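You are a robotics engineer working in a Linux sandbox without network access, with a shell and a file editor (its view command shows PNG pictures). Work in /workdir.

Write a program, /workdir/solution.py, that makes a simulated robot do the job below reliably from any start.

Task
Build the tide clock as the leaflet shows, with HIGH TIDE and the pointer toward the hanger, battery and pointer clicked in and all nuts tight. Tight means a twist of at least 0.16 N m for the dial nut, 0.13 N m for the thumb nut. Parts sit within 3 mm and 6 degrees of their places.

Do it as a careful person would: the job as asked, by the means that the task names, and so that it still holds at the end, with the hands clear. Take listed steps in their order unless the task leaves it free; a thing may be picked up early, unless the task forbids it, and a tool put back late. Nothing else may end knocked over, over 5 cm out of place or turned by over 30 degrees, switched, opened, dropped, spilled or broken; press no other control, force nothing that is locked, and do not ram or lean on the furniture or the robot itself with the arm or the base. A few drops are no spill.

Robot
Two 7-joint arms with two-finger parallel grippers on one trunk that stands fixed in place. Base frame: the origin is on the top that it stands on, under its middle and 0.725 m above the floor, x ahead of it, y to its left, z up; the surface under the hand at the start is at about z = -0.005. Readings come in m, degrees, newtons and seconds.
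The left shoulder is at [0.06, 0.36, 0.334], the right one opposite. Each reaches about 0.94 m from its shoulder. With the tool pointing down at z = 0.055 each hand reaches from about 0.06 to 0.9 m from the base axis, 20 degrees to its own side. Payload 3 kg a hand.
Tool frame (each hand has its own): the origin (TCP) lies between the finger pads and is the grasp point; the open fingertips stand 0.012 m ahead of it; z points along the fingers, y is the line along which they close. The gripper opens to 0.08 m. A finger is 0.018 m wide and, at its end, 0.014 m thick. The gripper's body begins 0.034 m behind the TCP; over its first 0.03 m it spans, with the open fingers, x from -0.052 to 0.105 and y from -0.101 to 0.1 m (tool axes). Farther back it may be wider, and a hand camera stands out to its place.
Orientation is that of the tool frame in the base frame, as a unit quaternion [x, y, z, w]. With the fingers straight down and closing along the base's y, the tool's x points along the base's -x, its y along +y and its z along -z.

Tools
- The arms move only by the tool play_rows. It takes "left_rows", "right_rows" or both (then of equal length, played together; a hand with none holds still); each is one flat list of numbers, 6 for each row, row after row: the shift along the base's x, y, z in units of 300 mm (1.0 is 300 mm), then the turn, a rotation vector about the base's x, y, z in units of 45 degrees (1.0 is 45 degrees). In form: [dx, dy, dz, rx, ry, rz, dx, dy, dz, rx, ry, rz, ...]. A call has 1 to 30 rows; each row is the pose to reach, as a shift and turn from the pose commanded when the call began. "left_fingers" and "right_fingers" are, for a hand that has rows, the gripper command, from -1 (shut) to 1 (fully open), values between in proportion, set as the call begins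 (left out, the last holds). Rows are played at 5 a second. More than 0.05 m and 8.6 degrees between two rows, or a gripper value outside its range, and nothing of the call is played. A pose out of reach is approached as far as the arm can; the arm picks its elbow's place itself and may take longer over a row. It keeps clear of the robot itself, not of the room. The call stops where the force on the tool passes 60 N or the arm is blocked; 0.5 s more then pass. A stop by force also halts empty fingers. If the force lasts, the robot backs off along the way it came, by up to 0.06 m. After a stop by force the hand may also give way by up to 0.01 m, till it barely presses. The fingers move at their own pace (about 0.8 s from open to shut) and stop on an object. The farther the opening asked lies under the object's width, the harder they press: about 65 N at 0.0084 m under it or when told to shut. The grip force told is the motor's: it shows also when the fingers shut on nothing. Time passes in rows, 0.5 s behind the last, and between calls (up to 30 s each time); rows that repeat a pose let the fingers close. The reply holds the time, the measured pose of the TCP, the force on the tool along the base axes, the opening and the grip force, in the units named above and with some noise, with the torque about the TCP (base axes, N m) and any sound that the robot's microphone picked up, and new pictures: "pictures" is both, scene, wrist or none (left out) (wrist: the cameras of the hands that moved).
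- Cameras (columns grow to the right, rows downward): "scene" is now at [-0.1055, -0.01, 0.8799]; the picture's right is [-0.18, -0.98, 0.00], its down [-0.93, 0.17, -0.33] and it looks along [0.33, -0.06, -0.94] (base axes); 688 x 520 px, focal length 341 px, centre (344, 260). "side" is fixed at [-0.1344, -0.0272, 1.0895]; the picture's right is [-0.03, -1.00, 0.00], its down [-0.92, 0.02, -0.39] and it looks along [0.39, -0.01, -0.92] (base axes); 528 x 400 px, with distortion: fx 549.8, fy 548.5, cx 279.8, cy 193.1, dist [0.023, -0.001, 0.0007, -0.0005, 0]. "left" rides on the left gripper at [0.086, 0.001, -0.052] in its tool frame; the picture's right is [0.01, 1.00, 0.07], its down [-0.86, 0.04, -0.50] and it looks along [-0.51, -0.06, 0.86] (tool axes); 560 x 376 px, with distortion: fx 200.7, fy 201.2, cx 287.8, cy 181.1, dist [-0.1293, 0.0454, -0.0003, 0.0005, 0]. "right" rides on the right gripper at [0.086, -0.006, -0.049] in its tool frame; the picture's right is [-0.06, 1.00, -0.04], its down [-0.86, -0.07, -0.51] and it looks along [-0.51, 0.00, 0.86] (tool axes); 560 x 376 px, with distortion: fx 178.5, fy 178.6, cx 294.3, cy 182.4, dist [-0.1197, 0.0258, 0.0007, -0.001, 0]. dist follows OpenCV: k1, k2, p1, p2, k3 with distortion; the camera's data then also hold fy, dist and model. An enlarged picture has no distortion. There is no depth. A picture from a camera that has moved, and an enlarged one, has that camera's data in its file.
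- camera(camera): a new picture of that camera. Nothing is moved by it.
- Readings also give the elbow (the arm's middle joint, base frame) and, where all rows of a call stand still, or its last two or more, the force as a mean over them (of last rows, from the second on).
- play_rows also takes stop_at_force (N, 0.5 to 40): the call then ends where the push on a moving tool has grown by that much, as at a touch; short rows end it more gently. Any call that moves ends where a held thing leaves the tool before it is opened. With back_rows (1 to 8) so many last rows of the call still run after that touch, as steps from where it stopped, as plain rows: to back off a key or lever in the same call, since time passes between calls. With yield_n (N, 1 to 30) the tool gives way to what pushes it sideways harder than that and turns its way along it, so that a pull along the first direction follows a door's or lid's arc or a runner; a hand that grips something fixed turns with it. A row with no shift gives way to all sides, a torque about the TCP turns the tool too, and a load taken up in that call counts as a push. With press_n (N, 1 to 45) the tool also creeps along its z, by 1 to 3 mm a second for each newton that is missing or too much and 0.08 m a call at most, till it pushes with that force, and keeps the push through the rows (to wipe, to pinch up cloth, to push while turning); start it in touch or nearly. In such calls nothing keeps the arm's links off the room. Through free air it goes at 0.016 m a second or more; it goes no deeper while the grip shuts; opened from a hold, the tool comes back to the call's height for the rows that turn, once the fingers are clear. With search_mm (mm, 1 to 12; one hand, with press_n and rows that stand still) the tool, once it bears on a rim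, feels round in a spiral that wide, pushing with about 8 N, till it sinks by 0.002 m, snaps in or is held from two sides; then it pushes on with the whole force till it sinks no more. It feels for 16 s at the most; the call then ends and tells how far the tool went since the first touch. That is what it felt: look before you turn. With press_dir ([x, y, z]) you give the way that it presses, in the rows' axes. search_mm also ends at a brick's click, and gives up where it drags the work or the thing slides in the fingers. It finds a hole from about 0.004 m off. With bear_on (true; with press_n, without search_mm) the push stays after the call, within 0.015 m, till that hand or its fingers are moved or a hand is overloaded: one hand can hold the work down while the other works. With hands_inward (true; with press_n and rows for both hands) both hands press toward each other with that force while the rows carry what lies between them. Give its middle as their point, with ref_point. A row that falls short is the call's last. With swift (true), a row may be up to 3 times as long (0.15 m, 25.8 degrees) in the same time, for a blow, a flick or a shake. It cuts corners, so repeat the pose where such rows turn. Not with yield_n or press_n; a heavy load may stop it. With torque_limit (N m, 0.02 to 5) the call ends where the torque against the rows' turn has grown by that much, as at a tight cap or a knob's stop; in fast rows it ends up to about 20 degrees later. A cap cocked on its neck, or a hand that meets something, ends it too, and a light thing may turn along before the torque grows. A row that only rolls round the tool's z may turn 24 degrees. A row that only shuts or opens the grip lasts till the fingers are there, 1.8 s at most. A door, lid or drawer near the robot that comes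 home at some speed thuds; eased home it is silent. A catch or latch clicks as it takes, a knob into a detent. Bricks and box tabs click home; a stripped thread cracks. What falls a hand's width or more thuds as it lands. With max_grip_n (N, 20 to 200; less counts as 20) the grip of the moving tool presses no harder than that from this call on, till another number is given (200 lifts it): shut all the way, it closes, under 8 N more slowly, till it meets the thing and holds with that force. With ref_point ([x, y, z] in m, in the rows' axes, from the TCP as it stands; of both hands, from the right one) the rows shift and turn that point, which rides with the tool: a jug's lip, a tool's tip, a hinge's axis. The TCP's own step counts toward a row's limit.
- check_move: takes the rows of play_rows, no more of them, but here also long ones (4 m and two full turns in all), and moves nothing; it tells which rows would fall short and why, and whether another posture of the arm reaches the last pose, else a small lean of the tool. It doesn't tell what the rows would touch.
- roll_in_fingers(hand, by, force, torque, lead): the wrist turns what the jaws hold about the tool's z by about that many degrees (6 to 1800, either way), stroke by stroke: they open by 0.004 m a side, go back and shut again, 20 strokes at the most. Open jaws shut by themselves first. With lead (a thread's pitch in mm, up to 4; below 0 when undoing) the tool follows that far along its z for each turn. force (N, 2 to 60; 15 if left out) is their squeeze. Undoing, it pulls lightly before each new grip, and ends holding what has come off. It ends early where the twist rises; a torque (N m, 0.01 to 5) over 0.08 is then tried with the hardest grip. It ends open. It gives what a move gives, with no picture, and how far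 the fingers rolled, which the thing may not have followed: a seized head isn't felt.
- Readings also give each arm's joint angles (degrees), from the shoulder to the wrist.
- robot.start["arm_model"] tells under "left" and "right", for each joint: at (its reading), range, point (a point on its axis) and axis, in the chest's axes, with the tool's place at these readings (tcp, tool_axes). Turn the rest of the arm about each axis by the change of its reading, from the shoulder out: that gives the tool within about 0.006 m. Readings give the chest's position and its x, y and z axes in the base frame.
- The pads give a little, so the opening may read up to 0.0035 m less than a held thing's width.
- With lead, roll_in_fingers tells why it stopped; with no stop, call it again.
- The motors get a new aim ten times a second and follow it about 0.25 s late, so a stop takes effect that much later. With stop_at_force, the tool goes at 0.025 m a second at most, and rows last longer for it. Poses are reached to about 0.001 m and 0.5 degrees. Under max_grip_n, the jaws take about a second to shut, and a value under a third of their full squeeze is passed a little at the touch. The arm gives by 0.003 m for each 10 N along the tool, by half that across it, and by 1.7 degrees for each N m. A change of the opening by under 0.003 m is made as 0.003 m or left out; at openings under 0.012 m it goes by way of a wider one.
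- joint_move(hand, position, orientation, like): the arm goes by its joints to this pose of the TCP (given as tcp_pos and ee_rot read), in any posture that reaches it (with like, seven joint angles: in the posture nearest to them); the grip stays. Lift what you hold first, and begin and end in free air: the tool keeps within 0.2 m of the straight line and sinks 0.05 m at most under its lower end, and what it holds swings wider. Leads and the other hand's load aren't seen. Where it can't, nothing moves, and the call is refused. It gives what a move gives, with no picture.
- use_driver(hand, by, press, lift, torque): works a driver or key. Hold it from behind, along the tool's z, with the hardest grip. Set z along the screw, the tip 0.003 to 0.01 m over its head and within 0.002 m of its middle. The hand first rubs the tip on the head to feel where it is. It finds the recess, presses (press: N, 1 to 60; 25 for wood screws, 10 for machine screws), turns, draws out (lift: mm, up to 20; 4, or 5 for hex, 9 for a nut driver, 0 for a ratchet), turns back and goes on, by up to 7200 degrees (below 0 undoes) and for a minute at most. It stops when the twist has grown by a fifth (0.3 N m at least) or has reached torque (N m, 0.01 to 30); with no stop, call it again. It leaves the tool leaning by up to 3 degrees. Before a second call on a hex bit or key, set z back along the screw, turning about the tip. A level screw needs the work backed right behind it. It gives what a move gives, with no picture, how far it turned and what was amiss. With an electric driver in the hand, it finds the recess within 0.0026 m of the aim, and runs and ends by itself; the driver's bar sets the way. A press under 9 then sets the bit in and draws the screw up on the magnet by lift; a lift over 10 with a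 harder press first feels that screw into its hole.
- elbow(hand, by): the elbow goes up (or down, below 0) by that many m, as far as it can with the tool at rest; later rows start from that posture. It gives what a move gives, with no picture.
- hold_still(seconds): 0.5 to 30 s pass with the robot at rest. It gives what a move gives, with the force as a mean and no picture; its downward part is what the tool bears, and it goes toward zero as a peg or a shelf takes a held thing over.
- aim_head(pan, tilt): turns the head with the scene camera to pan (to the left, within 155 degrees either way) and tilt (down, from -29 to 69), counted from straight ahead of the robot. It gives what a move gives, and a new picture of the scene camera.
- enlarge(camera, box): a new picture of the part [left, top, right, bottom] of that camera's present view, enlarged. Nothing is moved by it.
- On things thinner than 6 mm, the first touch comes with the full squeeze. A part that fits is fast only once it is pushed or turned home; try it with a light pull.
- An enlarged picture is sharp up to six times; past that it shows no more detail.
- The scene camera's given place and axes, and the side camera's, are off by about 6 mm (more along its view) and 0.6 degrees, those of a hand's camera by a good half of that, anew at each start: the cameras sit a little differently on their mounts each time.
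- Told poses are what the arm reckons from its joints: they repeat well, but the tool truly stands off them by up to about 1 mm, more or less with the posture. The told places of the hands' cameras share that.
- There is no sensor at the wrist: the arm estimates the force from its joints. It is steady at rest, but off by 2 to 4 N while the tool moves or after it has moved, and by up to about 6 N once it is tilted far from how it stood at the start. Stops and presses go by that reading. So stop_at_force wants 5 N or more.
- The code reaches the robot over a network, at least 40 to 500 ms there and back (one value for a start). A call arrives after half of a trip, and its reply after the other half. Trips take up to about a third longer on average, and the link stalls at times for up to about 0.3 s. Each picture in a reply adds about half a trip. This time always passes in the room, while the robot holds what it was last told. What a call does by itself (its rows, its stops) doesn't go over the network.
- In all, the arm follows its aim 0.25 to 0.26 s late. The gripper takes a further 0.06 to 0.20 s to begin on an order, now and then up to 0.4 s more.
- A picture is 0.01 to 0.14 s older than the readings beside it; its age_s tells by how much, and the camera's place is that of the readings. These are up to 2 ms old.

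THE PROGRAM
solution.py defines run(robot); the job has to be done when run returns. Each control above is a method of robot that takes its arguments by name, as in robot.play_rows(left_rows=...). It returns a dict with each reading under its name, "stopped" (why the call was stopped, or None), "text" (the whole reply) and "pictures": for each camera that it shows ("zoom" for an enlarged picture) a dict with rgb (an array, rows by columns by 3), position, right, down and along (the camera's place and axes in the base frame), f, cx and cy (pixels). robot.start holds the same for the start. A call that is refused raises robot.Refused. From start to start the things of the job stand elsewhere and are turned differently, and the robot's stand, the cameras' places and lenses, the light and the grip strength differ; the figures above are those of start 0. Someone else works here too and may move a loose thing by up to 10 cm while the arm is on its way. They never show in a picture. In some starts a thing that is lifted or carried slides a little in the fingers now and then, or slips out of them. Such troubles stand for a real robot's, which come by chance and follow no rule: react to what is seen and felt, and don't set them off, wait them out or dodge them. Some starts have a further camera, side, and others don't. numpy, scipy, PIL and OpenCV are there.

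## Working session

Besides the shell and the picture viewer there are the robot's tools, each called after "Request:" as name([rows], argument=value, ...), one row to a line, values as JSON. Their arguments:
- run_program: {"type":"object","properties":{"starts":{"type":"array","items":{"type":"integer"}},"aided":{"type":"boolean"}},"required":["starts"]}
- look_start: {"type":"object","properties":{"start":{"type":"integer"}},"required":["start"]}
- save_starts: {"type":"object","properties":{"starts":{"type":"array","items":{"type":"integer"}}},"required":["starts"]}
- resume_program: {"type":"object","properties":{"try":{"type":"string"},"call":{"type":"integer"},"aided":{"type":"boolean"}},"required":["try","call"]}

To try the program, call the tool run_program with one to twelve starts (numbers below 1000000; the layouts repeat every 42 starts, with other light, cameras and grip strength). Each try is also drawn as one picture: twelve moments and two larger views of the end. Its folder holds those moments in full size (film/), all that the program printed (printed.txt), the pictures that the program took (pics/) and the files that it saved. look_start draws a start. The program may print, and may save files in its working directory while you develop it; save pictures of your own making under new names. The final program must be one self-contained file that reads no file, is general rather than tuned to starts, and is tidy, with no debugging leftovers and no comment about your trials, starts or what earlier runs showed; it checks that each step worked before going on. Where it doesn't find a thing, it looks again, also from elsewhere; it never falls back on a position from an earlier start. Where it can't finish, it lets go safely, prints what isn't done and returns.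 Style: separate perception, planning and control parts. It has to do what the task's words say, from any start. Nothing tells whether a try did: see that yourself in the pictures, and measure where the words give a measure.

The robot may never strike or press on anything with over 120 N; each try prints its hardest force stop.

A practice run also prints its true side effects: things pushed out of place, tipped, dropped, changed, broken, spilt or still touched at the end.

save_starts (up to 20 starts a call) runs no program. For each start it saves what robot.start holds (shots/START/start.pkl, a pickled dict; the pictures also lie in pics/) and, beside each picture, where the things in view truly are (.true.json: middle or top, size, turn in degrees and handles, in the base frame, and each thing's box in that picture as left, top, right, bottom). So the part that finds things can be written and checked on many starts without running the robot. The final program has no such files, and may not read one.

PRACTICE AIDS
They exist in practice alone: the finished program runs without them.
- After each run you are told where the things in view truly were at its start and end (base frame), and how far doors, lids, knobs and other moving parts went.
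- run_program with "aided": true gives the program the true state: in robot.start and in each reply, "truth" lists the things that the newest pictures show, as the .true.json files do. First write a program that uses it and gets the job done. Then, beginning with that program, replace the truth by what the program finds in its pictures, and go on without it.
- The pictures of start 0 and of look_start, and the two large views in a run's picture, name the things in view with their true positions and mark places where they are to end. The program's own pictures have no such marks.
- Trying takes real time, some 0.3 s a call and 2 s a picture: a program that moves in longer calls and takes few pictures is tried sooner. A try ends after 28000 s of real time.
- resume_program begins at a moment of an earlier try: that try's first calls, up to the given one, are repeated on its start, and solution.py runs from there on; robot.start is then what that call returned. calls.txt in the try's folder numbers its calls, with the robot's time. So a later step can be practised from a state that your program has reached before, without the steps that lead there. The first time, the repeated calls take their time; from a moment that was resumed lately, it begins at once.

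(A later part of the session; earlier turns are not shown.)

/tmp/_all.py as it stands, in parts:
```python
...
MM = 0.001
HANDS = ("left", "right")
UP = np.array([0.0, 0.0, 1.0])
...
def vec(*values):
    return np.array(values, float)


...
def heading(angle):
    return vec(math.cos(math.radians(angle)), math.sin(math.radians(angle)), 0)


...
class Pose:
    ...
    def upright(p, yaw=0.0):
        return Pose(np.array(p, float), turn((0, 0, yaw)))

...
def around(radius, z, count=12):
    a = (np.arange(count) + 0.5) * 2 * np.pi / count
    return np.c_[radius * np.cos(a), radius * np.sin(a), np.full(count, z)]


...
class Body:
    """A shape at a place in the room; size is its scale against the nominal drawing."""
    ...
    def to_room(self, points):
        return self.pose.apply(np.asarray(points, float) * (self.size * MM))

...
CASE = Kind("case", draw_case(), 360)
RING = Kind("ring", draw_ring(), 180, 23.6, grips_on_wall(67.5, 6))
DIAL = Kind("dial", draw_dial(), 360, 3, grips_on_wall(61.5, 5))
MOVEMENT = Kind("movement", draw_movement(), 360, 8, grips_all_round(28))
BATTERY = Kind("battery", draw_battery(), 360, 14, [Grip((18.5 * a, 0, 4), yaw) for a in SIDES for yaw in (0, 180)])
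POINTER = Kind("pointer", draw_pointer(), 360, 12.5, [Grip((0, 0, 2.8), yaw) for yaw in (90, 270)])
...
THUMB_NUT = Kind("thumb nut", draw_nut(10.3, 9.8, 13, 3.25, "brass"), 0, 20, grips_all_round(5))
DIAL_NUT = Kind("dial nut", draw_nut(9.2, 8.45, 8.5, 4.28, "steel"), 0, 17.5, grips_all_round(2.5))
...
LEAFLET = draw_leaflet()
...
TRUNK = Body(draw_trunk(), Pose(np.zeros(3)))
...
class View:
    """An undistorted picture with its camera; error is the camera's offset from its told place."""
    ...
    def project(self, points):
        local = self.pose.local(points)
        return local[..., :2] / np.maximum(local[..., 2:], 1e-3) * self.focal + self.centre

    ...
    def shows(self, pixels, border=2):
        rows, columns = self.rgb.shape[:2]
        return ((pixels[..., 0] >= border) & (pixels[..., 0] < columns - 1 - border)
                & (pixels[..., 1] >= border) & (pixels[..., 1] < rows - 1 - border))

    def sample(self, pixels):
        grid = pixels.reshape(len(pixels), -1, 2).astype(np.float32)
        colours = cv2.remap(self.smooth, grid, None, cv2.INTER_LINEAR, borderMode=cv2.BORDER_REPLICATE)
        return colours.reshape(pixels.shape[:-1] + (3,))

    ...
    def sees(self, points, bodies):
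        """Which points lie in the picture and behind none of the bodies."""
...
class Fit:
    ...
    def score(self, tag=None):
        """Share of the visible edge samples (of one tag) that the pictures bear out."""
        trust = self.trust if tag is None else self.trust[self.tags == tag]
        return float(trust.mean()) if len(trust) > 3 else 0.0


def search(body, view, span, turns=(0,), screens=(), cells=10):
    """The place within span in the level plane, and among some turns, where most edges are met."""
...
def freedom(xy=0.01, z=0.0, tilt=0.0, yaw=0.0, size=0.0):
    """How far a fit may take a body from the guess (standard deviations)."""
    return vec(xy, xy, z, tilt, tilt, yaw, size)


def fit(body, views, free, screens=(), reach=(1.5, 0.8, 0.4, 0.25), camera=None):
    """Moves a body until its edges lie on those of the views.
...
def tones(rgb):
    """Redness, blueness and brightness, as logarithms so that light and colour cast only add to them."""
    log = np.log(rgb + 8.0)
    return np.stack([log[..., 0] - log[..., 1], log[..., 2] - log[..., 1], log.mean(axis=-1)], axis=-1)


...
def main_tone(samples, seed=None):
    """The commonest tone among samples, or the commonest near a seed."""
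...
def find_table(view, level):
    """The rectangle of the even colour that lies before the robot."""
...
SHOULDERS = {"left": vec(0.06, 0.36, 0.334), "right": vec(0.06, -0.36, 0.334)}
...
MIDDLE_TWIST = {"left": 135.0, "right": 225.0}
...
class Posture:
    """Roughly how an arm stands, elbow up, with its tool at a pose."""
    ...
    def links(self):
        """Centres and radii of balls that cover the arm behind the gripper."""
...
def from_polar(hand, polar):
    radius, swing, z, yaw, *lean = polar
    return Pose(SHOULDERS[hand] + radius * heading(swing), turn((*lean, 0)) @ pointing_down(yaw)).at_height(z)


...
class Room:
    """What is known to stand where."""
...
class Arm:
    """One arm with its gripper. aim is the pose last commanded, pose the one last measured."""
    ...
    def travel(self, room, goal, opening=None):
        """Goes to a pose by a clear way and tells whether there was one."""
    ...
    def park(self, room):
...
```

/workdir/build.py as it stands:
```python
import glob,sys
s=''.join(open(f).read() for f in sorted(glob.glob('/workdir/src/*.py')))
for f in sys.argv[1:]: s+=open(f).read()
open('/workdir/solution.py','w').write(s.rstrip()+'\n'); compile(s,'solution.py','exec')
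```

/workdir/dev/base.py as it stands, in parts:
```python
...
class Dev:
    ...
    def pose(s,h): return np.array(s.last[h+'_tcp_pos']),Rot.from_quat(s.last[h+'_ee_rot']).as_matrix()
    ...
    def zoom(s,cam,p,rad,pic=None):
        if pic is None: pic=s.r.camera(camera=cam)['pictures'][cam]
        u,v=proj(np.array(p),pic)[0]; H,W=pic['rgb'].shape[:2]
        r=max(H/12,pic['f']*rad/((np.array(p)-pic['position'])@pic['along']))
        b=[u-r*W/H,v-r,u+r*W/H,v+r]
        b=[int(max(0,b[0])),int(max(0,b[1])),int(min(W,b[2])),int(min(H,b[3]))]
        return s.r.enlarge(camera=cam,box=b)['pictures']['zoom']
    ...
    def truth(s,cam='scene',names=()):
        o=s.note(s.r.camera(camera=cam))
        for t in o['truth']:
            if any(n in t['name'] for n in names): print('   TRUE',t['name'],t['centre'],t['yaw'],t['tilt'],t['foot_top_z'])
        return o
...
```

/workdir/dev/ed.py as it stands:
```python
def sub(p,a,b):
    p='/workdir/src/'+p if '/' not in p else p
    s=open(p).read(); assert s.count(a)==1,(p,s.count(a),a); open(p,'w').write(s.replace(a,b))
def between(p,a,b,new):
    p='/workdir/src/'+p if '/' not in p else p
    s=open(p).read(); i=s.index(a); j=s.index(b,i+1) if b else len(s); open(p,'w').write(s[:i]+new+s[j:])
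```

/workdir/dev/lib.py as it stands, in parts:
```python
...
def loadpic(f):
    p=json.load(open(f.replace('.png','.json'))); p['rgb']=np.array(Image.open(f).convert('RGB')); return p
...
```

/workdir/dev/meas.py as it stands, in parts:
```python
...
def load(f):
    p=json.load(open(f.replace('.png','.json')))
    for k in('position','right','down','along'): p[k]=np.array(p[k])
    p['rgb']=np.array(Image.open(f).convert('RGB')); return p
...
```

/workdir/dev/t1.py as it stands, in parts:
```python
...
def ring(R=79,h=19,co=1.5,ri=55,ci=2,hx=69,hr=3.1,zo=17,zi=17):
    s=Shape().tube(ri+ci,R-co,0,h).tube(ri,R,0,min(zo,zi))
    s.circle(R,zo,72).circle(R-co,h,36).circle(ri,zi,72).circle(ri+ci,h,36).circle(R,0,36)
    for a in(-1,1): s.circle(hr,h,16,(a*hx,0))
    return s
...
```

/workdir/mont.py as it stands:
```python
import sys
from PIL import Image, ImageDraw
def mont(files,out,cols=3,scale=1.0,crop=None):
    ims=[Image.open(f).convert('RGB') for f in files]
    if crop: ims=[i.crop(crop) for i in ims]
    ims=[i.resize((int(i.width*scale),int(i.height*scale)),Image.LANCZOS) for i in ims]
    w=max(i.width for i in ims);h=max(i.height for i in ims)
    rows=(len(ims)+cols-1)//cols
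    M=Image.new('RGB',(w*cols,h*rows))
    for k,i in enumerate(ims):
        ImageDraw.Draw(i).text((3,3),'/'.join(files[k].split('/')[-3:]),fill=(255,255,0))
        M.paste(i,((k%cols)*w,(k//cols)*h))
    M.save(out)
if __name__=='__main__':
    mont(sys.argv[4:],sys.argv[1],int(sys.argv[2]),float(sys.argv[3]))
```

Request:
run_program(starts=[0,1,5,23,26,32], aided=true)

```text
start 0: the program ran to its end; ended at 57 s after 39 calls; force stops 0; side effects: none; picture: runs/022_start0/film.png
truly, at the start (base frame, m): wooden clock case middle [0.24, -0.028, 0.025], turned -89.0 degrees; clock movement middle [0.082, 0.231, 0.017], turned 103.0 degrees; tide dial middle [0.289, -0.373, 0.0], turned 96.0 degrees; porthole ring middle [0.401, 0.292, 0.004], turned -169.0 degrees; clock battery middle [0.226, 0.281, 0.007], turned -98.0 degrees; clock pointer middle [0.158, -0.185, 0.001], turned -151.0 degrees; thumb nut middle [0.123, 0.004, 0.001], turned 36.0 degrees; thumb nut middle [0.066, -0.208, 0.001], turned 153.0 degrees; leaflet middle [0.529, -0.029, 0.128], turned -103.0 degrees
truly, at the end (base frame, m): wooden clock case middle [0.24, -0.028, 0.025], turned -89.0 degrees; clock movement middle [0.082, 0.231, 0.017], turned 103.0 degrees; tide dial middle [0.289, -0.373, 0.0], turned 96.0 degrees; porthole ring middle [0.401, 0.292, 0.004], turned -169.0 degrees; clock battery middle [0.226, 0.281, 0.007], turned -98.0 degrees; dial nut middle [0.129, -0.449, -0.001], turned 39.0 degrees; clock pointer middle [0.158, -0.185, 0.001], turned -151.0 degrees; thumb nut middle [0.123, 0.004, 0.001], turned 36.0 degrees; thumb nut middle [0.066, -0.208, 0.001], turned 153.0 degrees

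start 1: the program ran to its end; ended at 75 s after 136 calls; force stops 0; side effects: none; picture: runs/022_start1/film.png
truly, at the start (base frame, m): wooden clock case middle [0.336, -0.109, 0.025], turned -65.0 degrees; clock movement middle [0.11, -0.049, 0.016], turned -39.0 degrees; tide dial middle [0.473, -0.287, -0.003], turned 37.0 degrees; porthole ring middle [0.262, 0.061, 0.0], turned 138.0 degrees; clock battery middle [0.256, -0.462, -0.003], turned 102.0 degrees; dial nut middle [0.163, -0.25, -0.005], turned 60.0 degrees; clock pointer middle [0.09, 0.152, -0.003], turned 39.0 degrees; thumb nut middle [0.139, -0.126, -0.003], turned 118.0 degrees; thumb nut middle [0.191, -0.192, -0.003], turned -118.0 degrees; leaflet middle [0.539, 0.052, 0.131], turned -56.0 degrees
truly, at the end (base frame, m): wooden clock case middle [0.336, -0.109, 0.025], turned -65.0 degrees; clock movement middle [0.11, -0.049, 0.016], turned -39.0 degrees; tide dial middle [0.473, -0.287, -0.003], turned 37.0 degrees; porthole ring middle [0.262, 0.061, 0.0], turned 138.0 degrees; clock battery middle [0.256, -0.462, -0.003], turned 102.0 degrees; dial nut middle [0.163, -0.25, -0.005], turned 60.0 degrees; clock pointer middle [0.09, 0.152, -0.003], turned 39.0 degrees; thumb nut middle [0.139, -0.126, -0.003], turned 118.0 degrees; thumb nut middle [0.191, -0.192, -0.003], turned -118.0 degrees

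start 5: the program ran to its end; ended at 53 s after 39 calls; force stops 0; side effects: none; picture: runs/022_start5/film.png
truly, at the start (base frame, m): wooden clock case middle [0.21, 0.044, 0.025], turned 71.0 degrees; clock movement middle [0.164, 0.17, 0.016], turned 72.0 degrees; tide dial middle [0.422, 0.26, -0.001], turned 159.0 degrees; porthole ring middle [0.405, -0.212, 0.002], turned 27.0 degrees; clock battery middle [0.462, -0.081, 0.0], turned 141.0 degrees; dial nut middle [0.21, -0.278, -0.003], turned 88.0 degrees; clock pointer middle [0.273, 0.315, 0.005], turned 2.0 degrees; thumb nut middle [0.401, 0.091, -0.001], turned -126.0 degrees; thumb nut middle [0.348, 0.014, -0.001], turned -13.0 degrees; leaflet middle [0.642, -0.022, 0.119], turned -91.0 degrees
truly, at the end (base frame, m): wooden clock case middle [0.21, 0.044, 0.025], turned 71.0 degrees; clock movement middle [0.164, 0.17, 0.016], turned 72.0 degrees; tide dial middle [0.422, 0.26, -0.001], turned 159.0 degrees; porthole ring middle [0.405, -0.212, 0.002], turned 27.0 degrees; clock battery middle [0.462, -0.081, 0.0], turned 141.0 degrees; dial nut middle [0.21, -0.278, -0.003], turned 88.0 degrees; clock pointer middle [0.273, 0.315, 0.005], turned 2.0 degrees; thumb nut middle [0.401, 0.091, -0.001], turned -126.0 degrees; thumb nut middle [0.348, 0.014, -0.001], turned -13.0 degrees

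start 23: the program crashed; ended at 17 s after 15 calls; force stops 0; side effects: none; picture: runs/022_start23/film.png
truly, at the start (base frame, m): wooden clock case middle [0.413, -0.166, 0.028], turned -97.0 degrees; clock movement middle [0.234, 0.164, 0.019], turned -12.0 degrees; tide dial middle [0.153, -0.112, 0.001], turned 126.0 degrees; porthole ring middle [0.399, -0.43, 0.004], turned 23.0 degrees; clock battery middle [0.2, 0.053, 0.002], turned -118.0 degrees; dial nut middle [0.245, -0.57, -0.001], turned 151.0 degrees; clock pointer middle [0.186, -0.262, 0.001], turned -123.0 degrees; thumb nut middle [0.214, -0.487, 0.001], turned -72.0 degrees; thumb nut middle [0.263, -0.286, 0.001], turned -135.0 degrees; leaflet middle [0.645, -0.209, 0.134], turned -90.0 degrees
truly, at the end (base frame, m): wooden clock case middle [0.413, -0.166, 0.028], turned -97.0 degrees; clock movement middle [0.234, 0.164, 0.019], turned -12.0 degrees; tide dial middle [0.153, -0.112, 0.001], turned 126.0 degrees; porthole ring middle [0.399, -0.43, 0.004], turned 23.0 degrees; clock battery middle [0.2, 0.053, 0.002], turned -118.0 degrees; dial nut middle [0.245, -0.57, -0.001], turned 151.0 degrees; clock pointer middle [0.186, -0.262, 0.001], turned -123.0 degrees; thumb nut middle [0.214, -0.487, 0.001], turned -72.0 degrees; thumb nut middle [0.263, -0.286, 0.001], turned -135.0 degrees
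Traceback (most recent call last):
  File "solution.py", line 943, in run
    if room.clearance(h,[g],a.bulk)>0.01 and a.travel(room,g): ok=True;break
                                             ~~~~~~~~^^^^^^^^
  File "solution.py", line 897, in travel
    self.follow(rows, opening)
    ~~~~~~~~~~~^^^^^^^^^^^^^^^
  File "solution.py", line 890, in follow
    raise Setback(f"the {self.hand} hand did not get through: {stopped or 'out of reach'}")
<run_path>.Setback: the left hand did not get through: stopped in row 19 (left hand): the arm was blocked (forearm on something outside); the commanded pose is now the measured one

start 26: the program ran to its end; ended at 50 s after 39 calls; force stops 0; side effects: none; picture: runs/022_start26/film.png
truly, at the start (base frame, m): wooden clock case middle [0.322, -0.098, 0.03], turned -33.0 degrees; clock movement middle [0.088, -0.108, 0.021], turned -114.0 degrees; tide dial middle [0.506, -0.238, 0.003], turned -90.0 degrees; porthole ring middle [0.18, 0.078, 0.007], turned 23.0 degrees; clock battery middle [0.126, 0.008, 0.004], turned -21.0 degrees; dial nut middle [0.676, -0.315, 0.002], turned -120.0 degrees; clock pointer middle [0.521, -0.42, 0.004], turned 149.0 degrees; thumb nut middle [0.21, -0.194, 0.004], turned 152.0 degrees; thumb nut middle [0.474, -0.452, 0.004], turned 110.0 degrees; leaflet middle [0.467, 0.145, 0.131], turned -45.0 degrees
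truly, at the end (base frame, m): wooden clock case middle [0.322, -0.098, 0.03], turned -33.0 degrees; clock movement middle [0.088, -0.108, 0.021], turned -114.0 degrees; tide dial middle [0.506, -0.238, 0.003], turned -90.0 degrees; porthole ring middle [0.18, 0.078, 0.007], turned 23.0 degrees; clock battery middle [0.126, 0.008, 0.004], turned -21.0 degrees; dial nut middle [0.676, -0.315, 0.002], turned -120.0 degrees; clock pointer middle [0.521, -0.42, 0.004], turned 149.0 degrees; thumb nut middle [0.21, -0.194, 0.004], turned 152.0 degrees; thumb nut middle [0.474, -0.452, 0.004], turned 110.0 degrees

start 32: the program ran to its end; ended at 62 s after 46 calls; force stops 0; side effects: none; picture: runs/022_start32/film.png
truly, at the start (base frame, m): wooden clock case middle [0.389, -0.195, 0.028], turned 9.0 degrees; clock movement middle [0.359, 0.039, 0.018], turned -153.0 degrees; tide dial middle [0.427, 0.179, 0.0], turned 61.0 degrees; porthole ring middle [0.467, -0.443, 0.004], turned -89.0 degrees; clock battery middle [0.216, -0.118, 0.001], turned 9.0 degrees; clock pointer middle [0.28, 0.041, 0.001], turned -178.0 degrees; thumb nut middle [0.261, -0.409, 0.001], turned -168.0 degrees; thumb nut middle [0.256, -0.277, 0.001], turned 153.0 degrees; leaflet middle [0.633, -0.061, 0.126], turned -93.0 degrees
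truly, at the end (base frame, m): wooden clock case middle [0.389, -0.195, 0.028], turned 9.0 degrees; clock movement middle [0.359, 0.039, 0.018], turned -153.0 degrees; tide dial middle [0.427, 0.179, 0.0], turned 61.0 degrees; porthole ring middle [0.467, -0.443, 0.004], turned -89.0 degrees; clock battery middle [0.216, -0.118, 0.001], turned 9.0 degrees; dial nut middle [0.152, -0.492, -0.001], turned -159.0 degrees; clock pointer middle [0.28, 0.041, 0.001], turned -178.0 degrees; thumb nut middle [0.261, -0.409, 0.001], turned -168.0 degrees; thumb nut middle [0.256, -0.277, 0.001], turned 153.0 degrees
```

```bash
cd /workdir; for r in runs/02[2-7]*; do echo $r; grep -E "begin|end" $r/log.txt | tr '\n' ' '; echo; done; cut -c1-150 runs/026*/log.txt | tail -8
```

```text
runs/022_start0
begin 1799105278.7182884 end 53.632545471191406 
runs/022_start1
begin 1799105298.8457153 end 103.04382610321045 
runs/022_start23
begin 1799105279.70427 
runs/022_start26
begin 1799105279.7685282 end 48.713438510894775 
runs/022_start32
begin 1799105279.360897 end 60.05078935623169 
runs/022_start5
begin 1799105298.9891338 end 47.554198026657104 cut: 'runs/026*/log.txt': No such file or directory
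```

```bash
cd /workdir; cut -c1-200 runs/022_start23/log.txt; tail -4 runs/022_start23/calls.txt; grep -h -A1 "^left \[" runs/022_start{1,26}/log.txt | cut -c1-150; ls runs/022_start23/film; python - <<'EOF'
import glob
for s in (0,5): print(sorted(f[-12:-9] for f in glob.glob(f'runs/022_start{s}/pics/*zoom.png')))
EOF
python mont.py /tmp/m1.png 3 0.9 $(ls runs/022_start23/film/* | tail -3) $(ls runs/022_start0/pics/*zoom.png | sed -n 7,9p) $(ls runs/022_start5/pics/*zoom.png | sed -n 7,9p)
```

```text
begin 1799105279.70427
Table(pose=Pose(p=array([ 0.35027158, -0.22067326, -0.005     ]), R=array([[ 0.99970628,  0.02423532,  0.        ],
       [-0.02423532,  0.99970628,  0.        ],
       [ 0.        ,  0.        ,  1.        ]])), depth=0.8276053667068481, width=1.2487847805023193)
left [0.4  0.36 0.53] [0.7, -37.6, -0.4, 124.6, -0.3, 93.0, 0.5] 5.2547149658203125
right [ 0.4  -0.36  0.53] [-0.1, -37.6, 0.1, 124.6, 0.0, 92.9, -0.1] 8.857304811477661
left 25.0 False 0.28 0.36 80 14.785415649414062
12 12.6 s enlarge
13 12.8 s enlarge
14 13.0 s check_move
15 17.3 s play_rows
left [0.40641016 0.16       0.53      ] [34.6, -27.4, -3.4, 117.0, -1.5, 90.4, 1.5] 3.8388946056365967
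right [ 0.4  -0.36  0.53] [-0.2, -37.6, 0.2, 124.6, 0.1, 93.0, -0.2] 7.9733617305755615
--
left [0.35444864 0.19       0.53      ] [29.3, -37.6, 0.5, 124.6, 0.2, 92.9, 0.0] 4.196664333343506
right [ 0.4  -0.36  0.53] [-0.5, -37.6, 0.3, 124.6, 0.2, 93.0, -0.2] 8.131736278533936
00_0s.png
01_0s.png
02_5s.png
03_5s.png
04_11s.png
05_11s.png
06_12s.png
07_12s.png
08_17s.png
09_17s.png
10_17s.png
11_17s.png
['012', '013', '014', '015', '020', '023', '028', '038', '041']
['011', '012', '013', '014', '019', '022', '027', '037', '040']
```

View /tmp/m1.png

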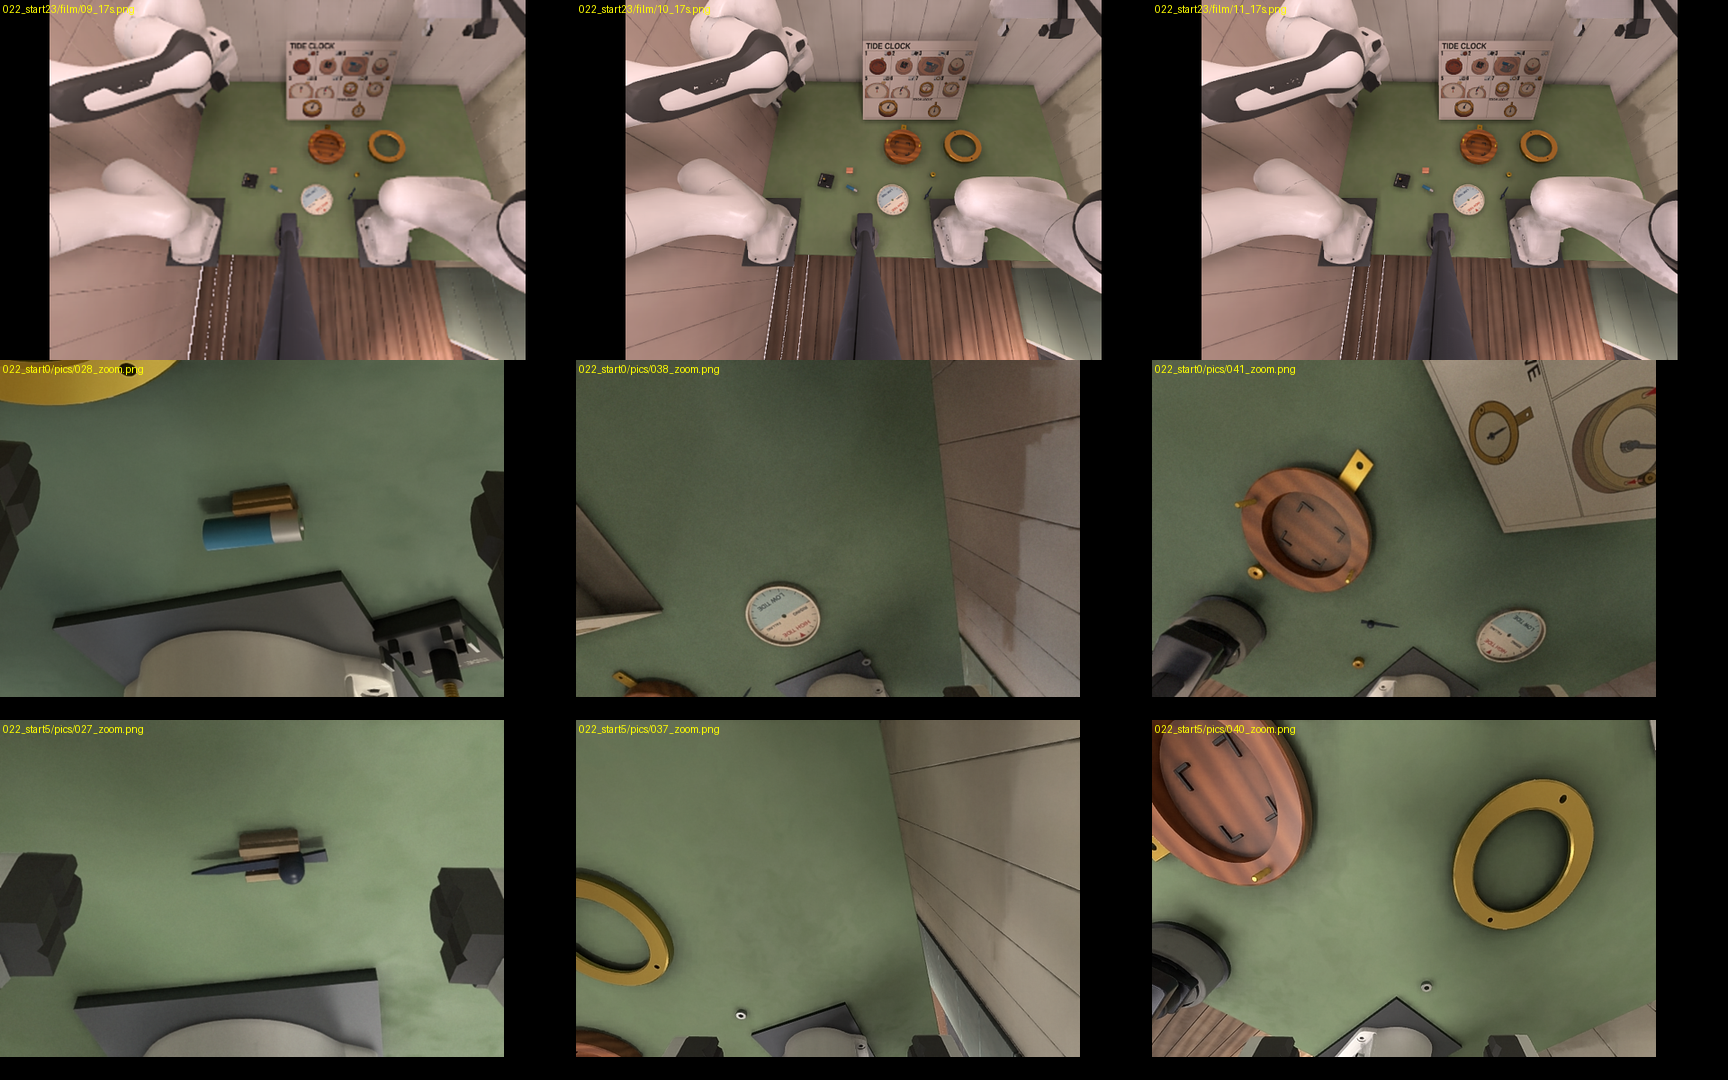

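```bash
cd /workdir
cat > dev/x_elbow.py <<'EOF'
def run(robot):
    import sys,time,pickle
    sys.stdout=open('log.txt','w',buffering=1)
    room=Room(find_table(View(robot.start['pictures']['scene'],np.zeros(6)),-0.005))
    lf=[t for t in robot.start['truth'] if 'leaf' in t['name']][0]
    room.leaflet=Body(LEAFLET,Pose.upright((*lf['centre'][:2],-0.005),lf['yaw']),lf['size'][0]/0.42)
    arms={h:Arm(robot,h) for h in HANDS}
    last={}
    rd=Arm.read
    def read(s,o): last[0]=o; rd(s,o)
    Arm.read=read
    for a in arms.values(): a.park(room)
    for h,a in arms.items():
        inward=-np.sign(SHOULDERS[h][1])
        for r,z in((0.34,0.5),(0.33,0.15),(0.5,0.15)) if h=='left' else ((0.45,0.15),):
            for tw in (45,0,-45,-90,-120,-150,0,90,120,150,45):
                sw=60*inward; g=from_polar(h,(r,sw,z,sw+MIDDLE_TWIST[h]-tw*inward,0,0))
                ok=a.travel(room,g); o=last[0]
                e=o[h+'_elbow']-Posture(h,g).links()[0][-1]
                print(h,r,z,tw,ok,np.round(o[h+'_joint angles']).astype(int),'%.3f'%(e@heading(sw+90)),((a.pose.p-a.aim.p)*1e3).round(1))
        a.park(room)
EOF
python build.py dev/x_elbow.py
```

```text
(no output)
```

Request:
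run_program(starts=[7], aided=true)

```text
start 7: the program ran to its end; ended at 116 s after 100 calls; force stops 0; side effects: none; picture: runs/023_start7/film.png
truly, at the start (base frame, m): wooden clock case middle [0.227, 0.098, 0.028], turned -17.0 degrees; clock movement middle [0.382, 0.119, 0.018], turned -26.0 degrees; tide dial middle [0.516, 0.277, -0.001], turned 101.0 degrees; porthole ring middle [0.413, -0.146, 0.002], turned -169.0 degrees; clock battery middle [0.354, 0.283, 0.0], turned -94.0 degrees; dial nut middle [0.424, 0.023, -0.003], turned 74.0 degrees; clock pointer middle [0.186, -0.186, -0.001], turned -29.0 degrees; thumb nut middle [0.379, -0.26, -0.001], turned -92.0 degrees; thumb nut middle [0.495, -0.002, -0.001], turned 161.0 degrees; leaflet middle [0.676, -0.004, 0.123], turned -100.0 degrees
truly, at the end (base frame, m): wooden clock case middle [0.227, 0.098, 0.028], turned -17.0 degrees; clock movement middle [0.382, 0.119, 0.018], turned -26.0 degrees; tide dial middle [0.516, 0.277, -0.001], turned 101.0 degrees; porthole ring middle [0.413, -0.146, 0.002], turned -169.0 degrees; clock battery middle [0.354, 0.283, 0.0], turned -94.0 degrees; dial nut middle [0.424, 0.023, -0.003], turned 74.0 degrees; clock pointer middle [0.186, -0.186, -0.001], turned -29.0 degrees; thumb nut middle [0.379, -0.26, -0.001], turned -92.0 degrees; thumb nut middle [0.495, -0.002, -0.001], turned 161.0 degrees
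```

```bash
cd /workdir; cat runs/023*/log.txt
```

```text
left 0.34 0.5 45 True [ 28 -43  21 129  14  91 -15] -0.108 [-0.1  0.2  0. ]
left 0.34 0.5 0 True [ 41 -40  13 130   8  90 -55] -0.064 [-0.   0.   0.1]
left 0.34 0.5 -45 True [ 52 -39   5 130   3  89 -94] -0.025 [-0.3  0.  -0.3]
left 0.34 0.5 -90 True [  64  -39   -3  130   -2   89 -134] 0.013 [-0.1  0.1 -0.4]
left 0.34 0.5 -120 True [  71  -39   -8  130   -5   89 -160] 0.038 [-0.1  0.   0.1]
left 0.34 0.5 -150 True [  79  -40  -13  130   -8   90 -186] 0.064 [-0.5 -0.2 -0.1]
left 0.34 0.5 0 True [ 40 -40  13 130   8  90 -54] -0.066 [0.1 0.5 0.3]
left 0.34 0.5 90 True [ 16 -46  28 129  20  94  23] -0.152 [-0.2 -0.1 -0.3]
left 0.34 0.5 120 True [  8 -50  32 128  24  96  48] -0.181 [-0.8 -0.4  0.1]
left 0.34 0.5 150 True [ -1 -54  36 128  29  99  72] -0.214 [-0.1 -0.3 -0.2]
left 0.34 0.5 45 True [ 28 -42  21 129  14  91 -16] -0.106 [-0.2 -0.2  0. ]
left 0.33 0.15 45 True [ 29 -19  37 168  24  30 -16] -0.064 [-0.1 -0.   0.2]
left 0.33 0.15 0 True [ 36 -17  28 168  17  29 -57] -0.045 [ 0.1 -0.2  0.2]
left 0.33 0.15 -45 True [ 44 -17  19 168  12  28 -98] -0.031 [ 0.1 -0.1  0.1]
left 0.33 0.15 -90 True [  51  -16   11  169    6   27 -139] -0.017 [-0.1  0.1 -0.3]
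left 0.33 0.15 -120 True [  56  -16    5  169    2   27 -167] -0.008 [ 0.6  0.3 -0.4]
left 0.33 0.15 -150 True [  61  -16   -1  169   -1   27 -194] 0.002 [ 0.6  0.3 -0.4]
left 0.33 0.15 0 True [ 37 -17  28 168  17  28 -57] -0.045 [ 0.7 -0.  -0.3]
left 0.33 0.15 90 True [ 21 -21  46 167  30  31  25] -0.084 [ 0.2  0.4 -0.5]
left 0.33 0.15 120 True [ 17 -23  52 167  34  32  52] -0.098 [-0.3 -0.  -0.2]
left 0.33 0.15 150 True [ 11 -26  59 166  40  35  78] -0.119 [0.2 0.2 0. ]
left 0.33 0.15 45 True [ 30 -19  36 168  23  29 -16] -0.061 [ 0.1 -0.   0. ]
left 0.5 0.15 45 True [ 20  12  39 137 -14  34  10] 0.044 [ 0.1  0.3 -0.2]
left 0.5 0.15 0 True [ 14  13  45 137 -17  35 -33] 0.054 [-0.1  0.3 -0.2]
left 0.5 0.15 -45 True [  4  16  54 137 -23  36 -74] 0.073 [-0.4  0.2  0.2]
left 0.5 0.15 -90 True [  -4   20   62  136  -30   38 -114] 0.099 [0.4 0.1 0.2]
left 0.5 0.15 -120 True [  -8   24   67  136  -36   40 -140] 0.122 [-0.  -0.2  0.1]
left 0.5 0.15 -150 True [ -12   30   71  135  -43   44 -165] 0.148 [ 0.1 -0.4 -0.2]
left 0.5 0.15 0 True [ 13  14  46 137 -17  35 -32] 0.054 [-0.3  0.  -0.2]
left 0.5 0.15 90 True [ 26  11  33 137 -11  34  53] 0.035 [ 0.2  0.4 -0.5]
left 0.5 0.15 120 True [ 30  11  29 137  -9  34  82] 0.029 [ 0.2  0.4 -0.1]
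left 0.5 0.15 150 True [ 34  10  25 137  -8  34 111] 0.025 [-0.3  0.5 -0.4]
left 0.5 0.15 45 True [ 19  12  40 137 -14  34  10] 0.045 [0.4 0.3 0.2]
right 0.45 0.15 45 True [ 28   3  31 147  -3  31   2] -0.009 [-0.5 -0.  -0. ]
right 0.45 0.15 0 True [ 26   3  33 147  -3  31 -43] -0.010 [ 0.4 -0.1 -0.3]
right 0.45 0.15 -45 True [ 24   3  35 147  -4  31 -87] -0.010 [0.1 0.1 0.2]
right 0.45 0.15 -90 True [  22    3   37  147   -4   30 -132] -0.011 [-0.1  0.3 -0.5]
right 0.45 0.15 -120 True [  21    3   39  147   -4   30 -162] -0.012 [ 0.3  0.3 -0.6]
right 0.45 0.15 -150 True [  19    3   40  147   -4   30 -192] -0.013 [ 0.5 -0.4 -0.6]
right 0.45 0.15 0 True [ 26   3  33 147  -4  30 -42] -0.010 [ 0.4 -0.1 -0.3]
right 0.45 0.15 90 True [ 30   3  29 147  -3  30  48] -0.008 [ 0.3 -0.3 -0.4]
right 0.45 0.15 120 True [ 32   3  28 147  -3  30  78] -0.008 [ 0.1 -0.3 -0.6]
right 0.45 0.15 150 True [ 33   3  27 147  -3  30 107] -0.007 [-0.4 -0.3 -0.2]
right 0.45 0.15 45 True [ 29   3  31 147  -3  30   2] -0.009 [-0.1 -0.2 -0.1]
```

```bash
cd /workdir
cat >> dev/lib.py <<'EOF'
import pickle
NAMES={'wooden clock case':(CASE,-21),'clock movement':(MOVEMENT,4),'tide dial':(DIAL,0),'porthole ring':(RING,0),'clock battery':(BATTERY,0),'dial nut':(DIAL_NUT,0),'clock pointer':(POINTER,-17),'thumb nut':(THUMB_NUT,0)}
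SC=np.load('/workdir/dev/scales.npy')
def truebody(t,s):
    k,o=NAMES[t['name']]; p=vec(*t['centre'])+heading(t['yaw']+90)*o*s*MM
    p[2]=t['centre'][2]-0.007*s if k is BATTERY else t['foot_top_z'][0]
    return k,Body(k.shape,Pose.upright(p,t['yaw']),s)
def zooms(d): return [View(loadpic(f),np.zeros(6)) for f in sorted(glob.glob(d+'/pics/*zoom.png'))]
EOF
cat > dev/t6.py <<'EOF'
from lib import *
import collections
S=collections.defaultdict(list)
for d in sorted(glob.glob('/workdir/runs/022_*')):
    if not os.path.exists(d+'/truth.pkl'): continue
    s=SC[int(d.split('start')[1])%42]; T=[truebody(t,s) for t in pickle.load(open(d+'/truth.pkl','rb')) if 'leaf' not in t['name']]
    for i,v in enumerate(zooms(d)):
        for k,b in T:
            if not v.shows(v.project(b.pose.p),10) or not v.sees(b.pose.p[None]+UP*0.01,[TRUNK])[0]: continue
            F=fit(search(b,v,0.02,cells=14),[v],freedom(0.01,0,0,3))
            if F.score()<0.45: continue
            b=F.body; ring=v.project(b.to_room(around(k.shape.radius+8,0,40))); ring=ring[v.shows(ring)]
            if len(ring)<10: continue
            ref=main_tone(tones(v.sample(ring)))
            for j,(c,P) in enumerate(k.shape.paints):
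                px=v.project(b.to_room(P)); px=px[v.shows(px)]
                if len(px) and (c=='table' or not c.startswith('not') or k in(RING,BATTERY)): S[(k.name if c!='table' else '',j if c!='table' else 0,c,'scene' if i<4 else 'wrist')].append(tones(v.sample(px))-ref)
for key in sorted(S):
    X=np.vstack(S[key]); print('%-40s'%(key,),len(S[key]),' '.join('[%5.2f %5.2f %5.2f]'%tuple(np.percentile(X[:,c],(5,50,95))) for c in range(3)))
EOF
cd dev && time python t6.py
```

```text
('', 0, 'table', 'scene')                68 [-0.02  0.00  0.04] [-0.03 -0.00  0.03] [-0.20 -0.01  0.11]
('', 0, 'table', 'wrist')                84 [-0.04  0.00  0.20] [-0.19 -0.00  0.06] [-0.41  0.00  0.27]
('battery', 0, 'blue', 'scene')          8 [-0.51 -0.38 -0.13] [ 0.33  0.43  0.70] [-0.21 -0.04  0.40]
('battery', 0, 'blue', 'wrist')          11 [-0.45 -0.28 -0.01] [ 0.31  0.44  0.64] [-0.59 -0.10  0.34]
('battery', 2, 'blue', 'scene')          8 [-0.49 -0.35 -0.08] [ 0.27  0.42  0.70] [-0.21 -0.07  0.15]
('battery', 2, 'blue', 'wrist')          11 [-0.44 -0.30  0.07] [ 0.25  0.42  0.65] [-0.68 -0.03  0.34]
('battery', 3, 'not blue', 'scene')      8 [-0.03  0.12  0.25] [-0.16  0.09  0.22] [-0.30 -0.02  0.72]
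('battery', 3, 'not blue', 'wrist')      11 [-0.12  0.03  0.21] [-0.03  0.13  0.36] [-0.34 -0.01  0.62]
('battery', 4, 'not table', 'scene')     8 [ 0.11  0.15  0.27] [ 0.04  0.15  0.22] [-0.09  0.30  0.92]
('battery', 4, 'not table', 'wrist')     11 [ 0.05  0.15  0.25] [ 0.00  0.17  0.29] [-0.36  0.14  0.93]
('case', 0, 'warm', 'scene')             10 [ 0.55  0.61  0.67] [-0.53 -0.04  0.12] [-0.31 -0.11  0.14]
('case', 0, 'warm', 'wrist')             10 [ 0.40  0.54  0.66] [-0.51  0.01  0.15] [-0.32 -0.08  0.16]
('case', 3, 'brass', 'scene')            10 [ 0.35  0.39  0.45] [-1.40 -0.61 -0.34] [-0.24 -0.03  0.27]
('case', 3, 'brass', 'wrist')            9 [ 0.30  0.39  0.63] [-1.46 -0.43 -0.30] [-0.40  0.03  0.48]
('dial', 0, 'pale', 'scene')             6 [ 0.02  0.16  0.23] [ 0.08  0.17  0.32] [ 0.46  0.64  0.85]
('dial', 0, 'pale', 'wrist')             9 [-0.00  0.14  0.24] [ 0.06  0.19  0.33] [ 0.14  0.57  0.84]
('dial', 2, 'cream', 'scene')            6 [ 0.14  0.20  0.23] [ 0.08  0.11  0.24] [ 0.66  0.76  0.95]
('dial', 2, 'cream', 'wrist')            9 [ 0.12  0.17  0.22] [ 0.08  0.12  0.26] [ 0.55  0.70  0.94]
('dial', 3, 'sky', 'scene')              6 [-0.00  0.04  0.10] [ 0.16  0.26  0.34] [ 0.57  0.65  0.87]
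('dial', 3, 'sky', 'wrist')              9 [-0.02  0.03  0.09] [ 0.15  0.26  0.33] [ 0.50  0.61  0.83]
('dial nut', 0, 'steel', 'scene')        3 [ 0.12  0.13  0.18] [ 0.17  0.19  0.27] [ 0.27  0.33  0.69]
('dial nut', 0, 'steel', 'wrist')        7 [ 0.01  0.12  0.16] [-0.04  0.21  0.28] [ 0.21  0.46  0.77]
('movement', 0, 'dark', 'scene')         7 [ 0.13  0.16  0.19] [ 0.13  0.22  0.28] [-0.85 -0.62  0.20]
('movement', 0, 'dark', 'wrist')         6 [ 0.00  0.13  0.22] [-0.12  0.22  0.37] [-0.81 -0.37  0.35]
('movement', 2, 'dark', 'scene')         7 [ 0.13  0.15  0.19] [ 0.13  0.23  0.29] [-0.87 -0.61 -0.13]
('movement', 2, 'dark', 'wrist')         6 [ 0.02  0.12  0.19] [-0.08  0.20  0.33] [-1.12 -0.38  0.44]
('movement', 4, 'brass', 'scene')        7 [ 0.23  0.29  0.31] [-0.87 -0.49 -0.13] [-0.58 -0.15  0.13]
('movement', 4, 'brass', 'wrist')        6 [ 0.15  0.30  0.37] [-0.77 -0.45  0.19] [-0.50 -0.13  0.59]
('pointer', 0, 'dark', 'scene')          7 [-0.04  0.04  0.08] [ 0.34  0.47  0.56] [-0.97 -0.69 -0.48]
('pointer', 0, 'dark', 'wrist')          12 [-0.05  0.03  0.13] [ 0.24  0.39  0.52] [-1.41 -0.95 -0.36]
('pointer', 2, 'dark', 'scene')          7 [-0.02  0.02  0.04] [ 0.39  0.49  0.55] [-0.90 -0.66 -0.54]
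('pointer', 2, 'dark', 'wrist')          12 [-0.03  0.03  0.15] [ 0.15  0.33  0.50] [-0.77 -0.59  0.33]
('ring', 0, 'brass', 'scene')            8 [ 0.29  0.38  0.45] [-1.05 -0.50 -0.42] [-0.08  0.11  0.43]
('ring', 0, 'brass', 'wrist')            12 [ 0.19  0.39  0.45] [-1.01 -0.50 -0.19] [ 0.00  0.35  0.82]
('ring', 3, 'not brass', 'scene')        8 [ 0.22  0.47  0.58] [-0.78 -0.62 -0.34] [-1.53 -1.33 -0.96]
('ring', 3, 'not brass', 'wrist')        11 [ 0.13  0.41  0.60] [-0.99 -0.69 -0.23] [-1.55 -1.08  0.09]
('thumb nut', 0, 'brass', 'scene')       18 [ 0.25  0.37  0.47] [-0.80 -0.54 -0.31] [-0.15  0.07  0.68]
('thumb nut', 0, 'brass', 'wrist')       17 [ 0.11  0.30  0.41] [-0.63 -0.40 -0.15] [-0.08  0.24  0.72]
real	0m6.387s
user	0m6.376s
sys	0m0.289s
```

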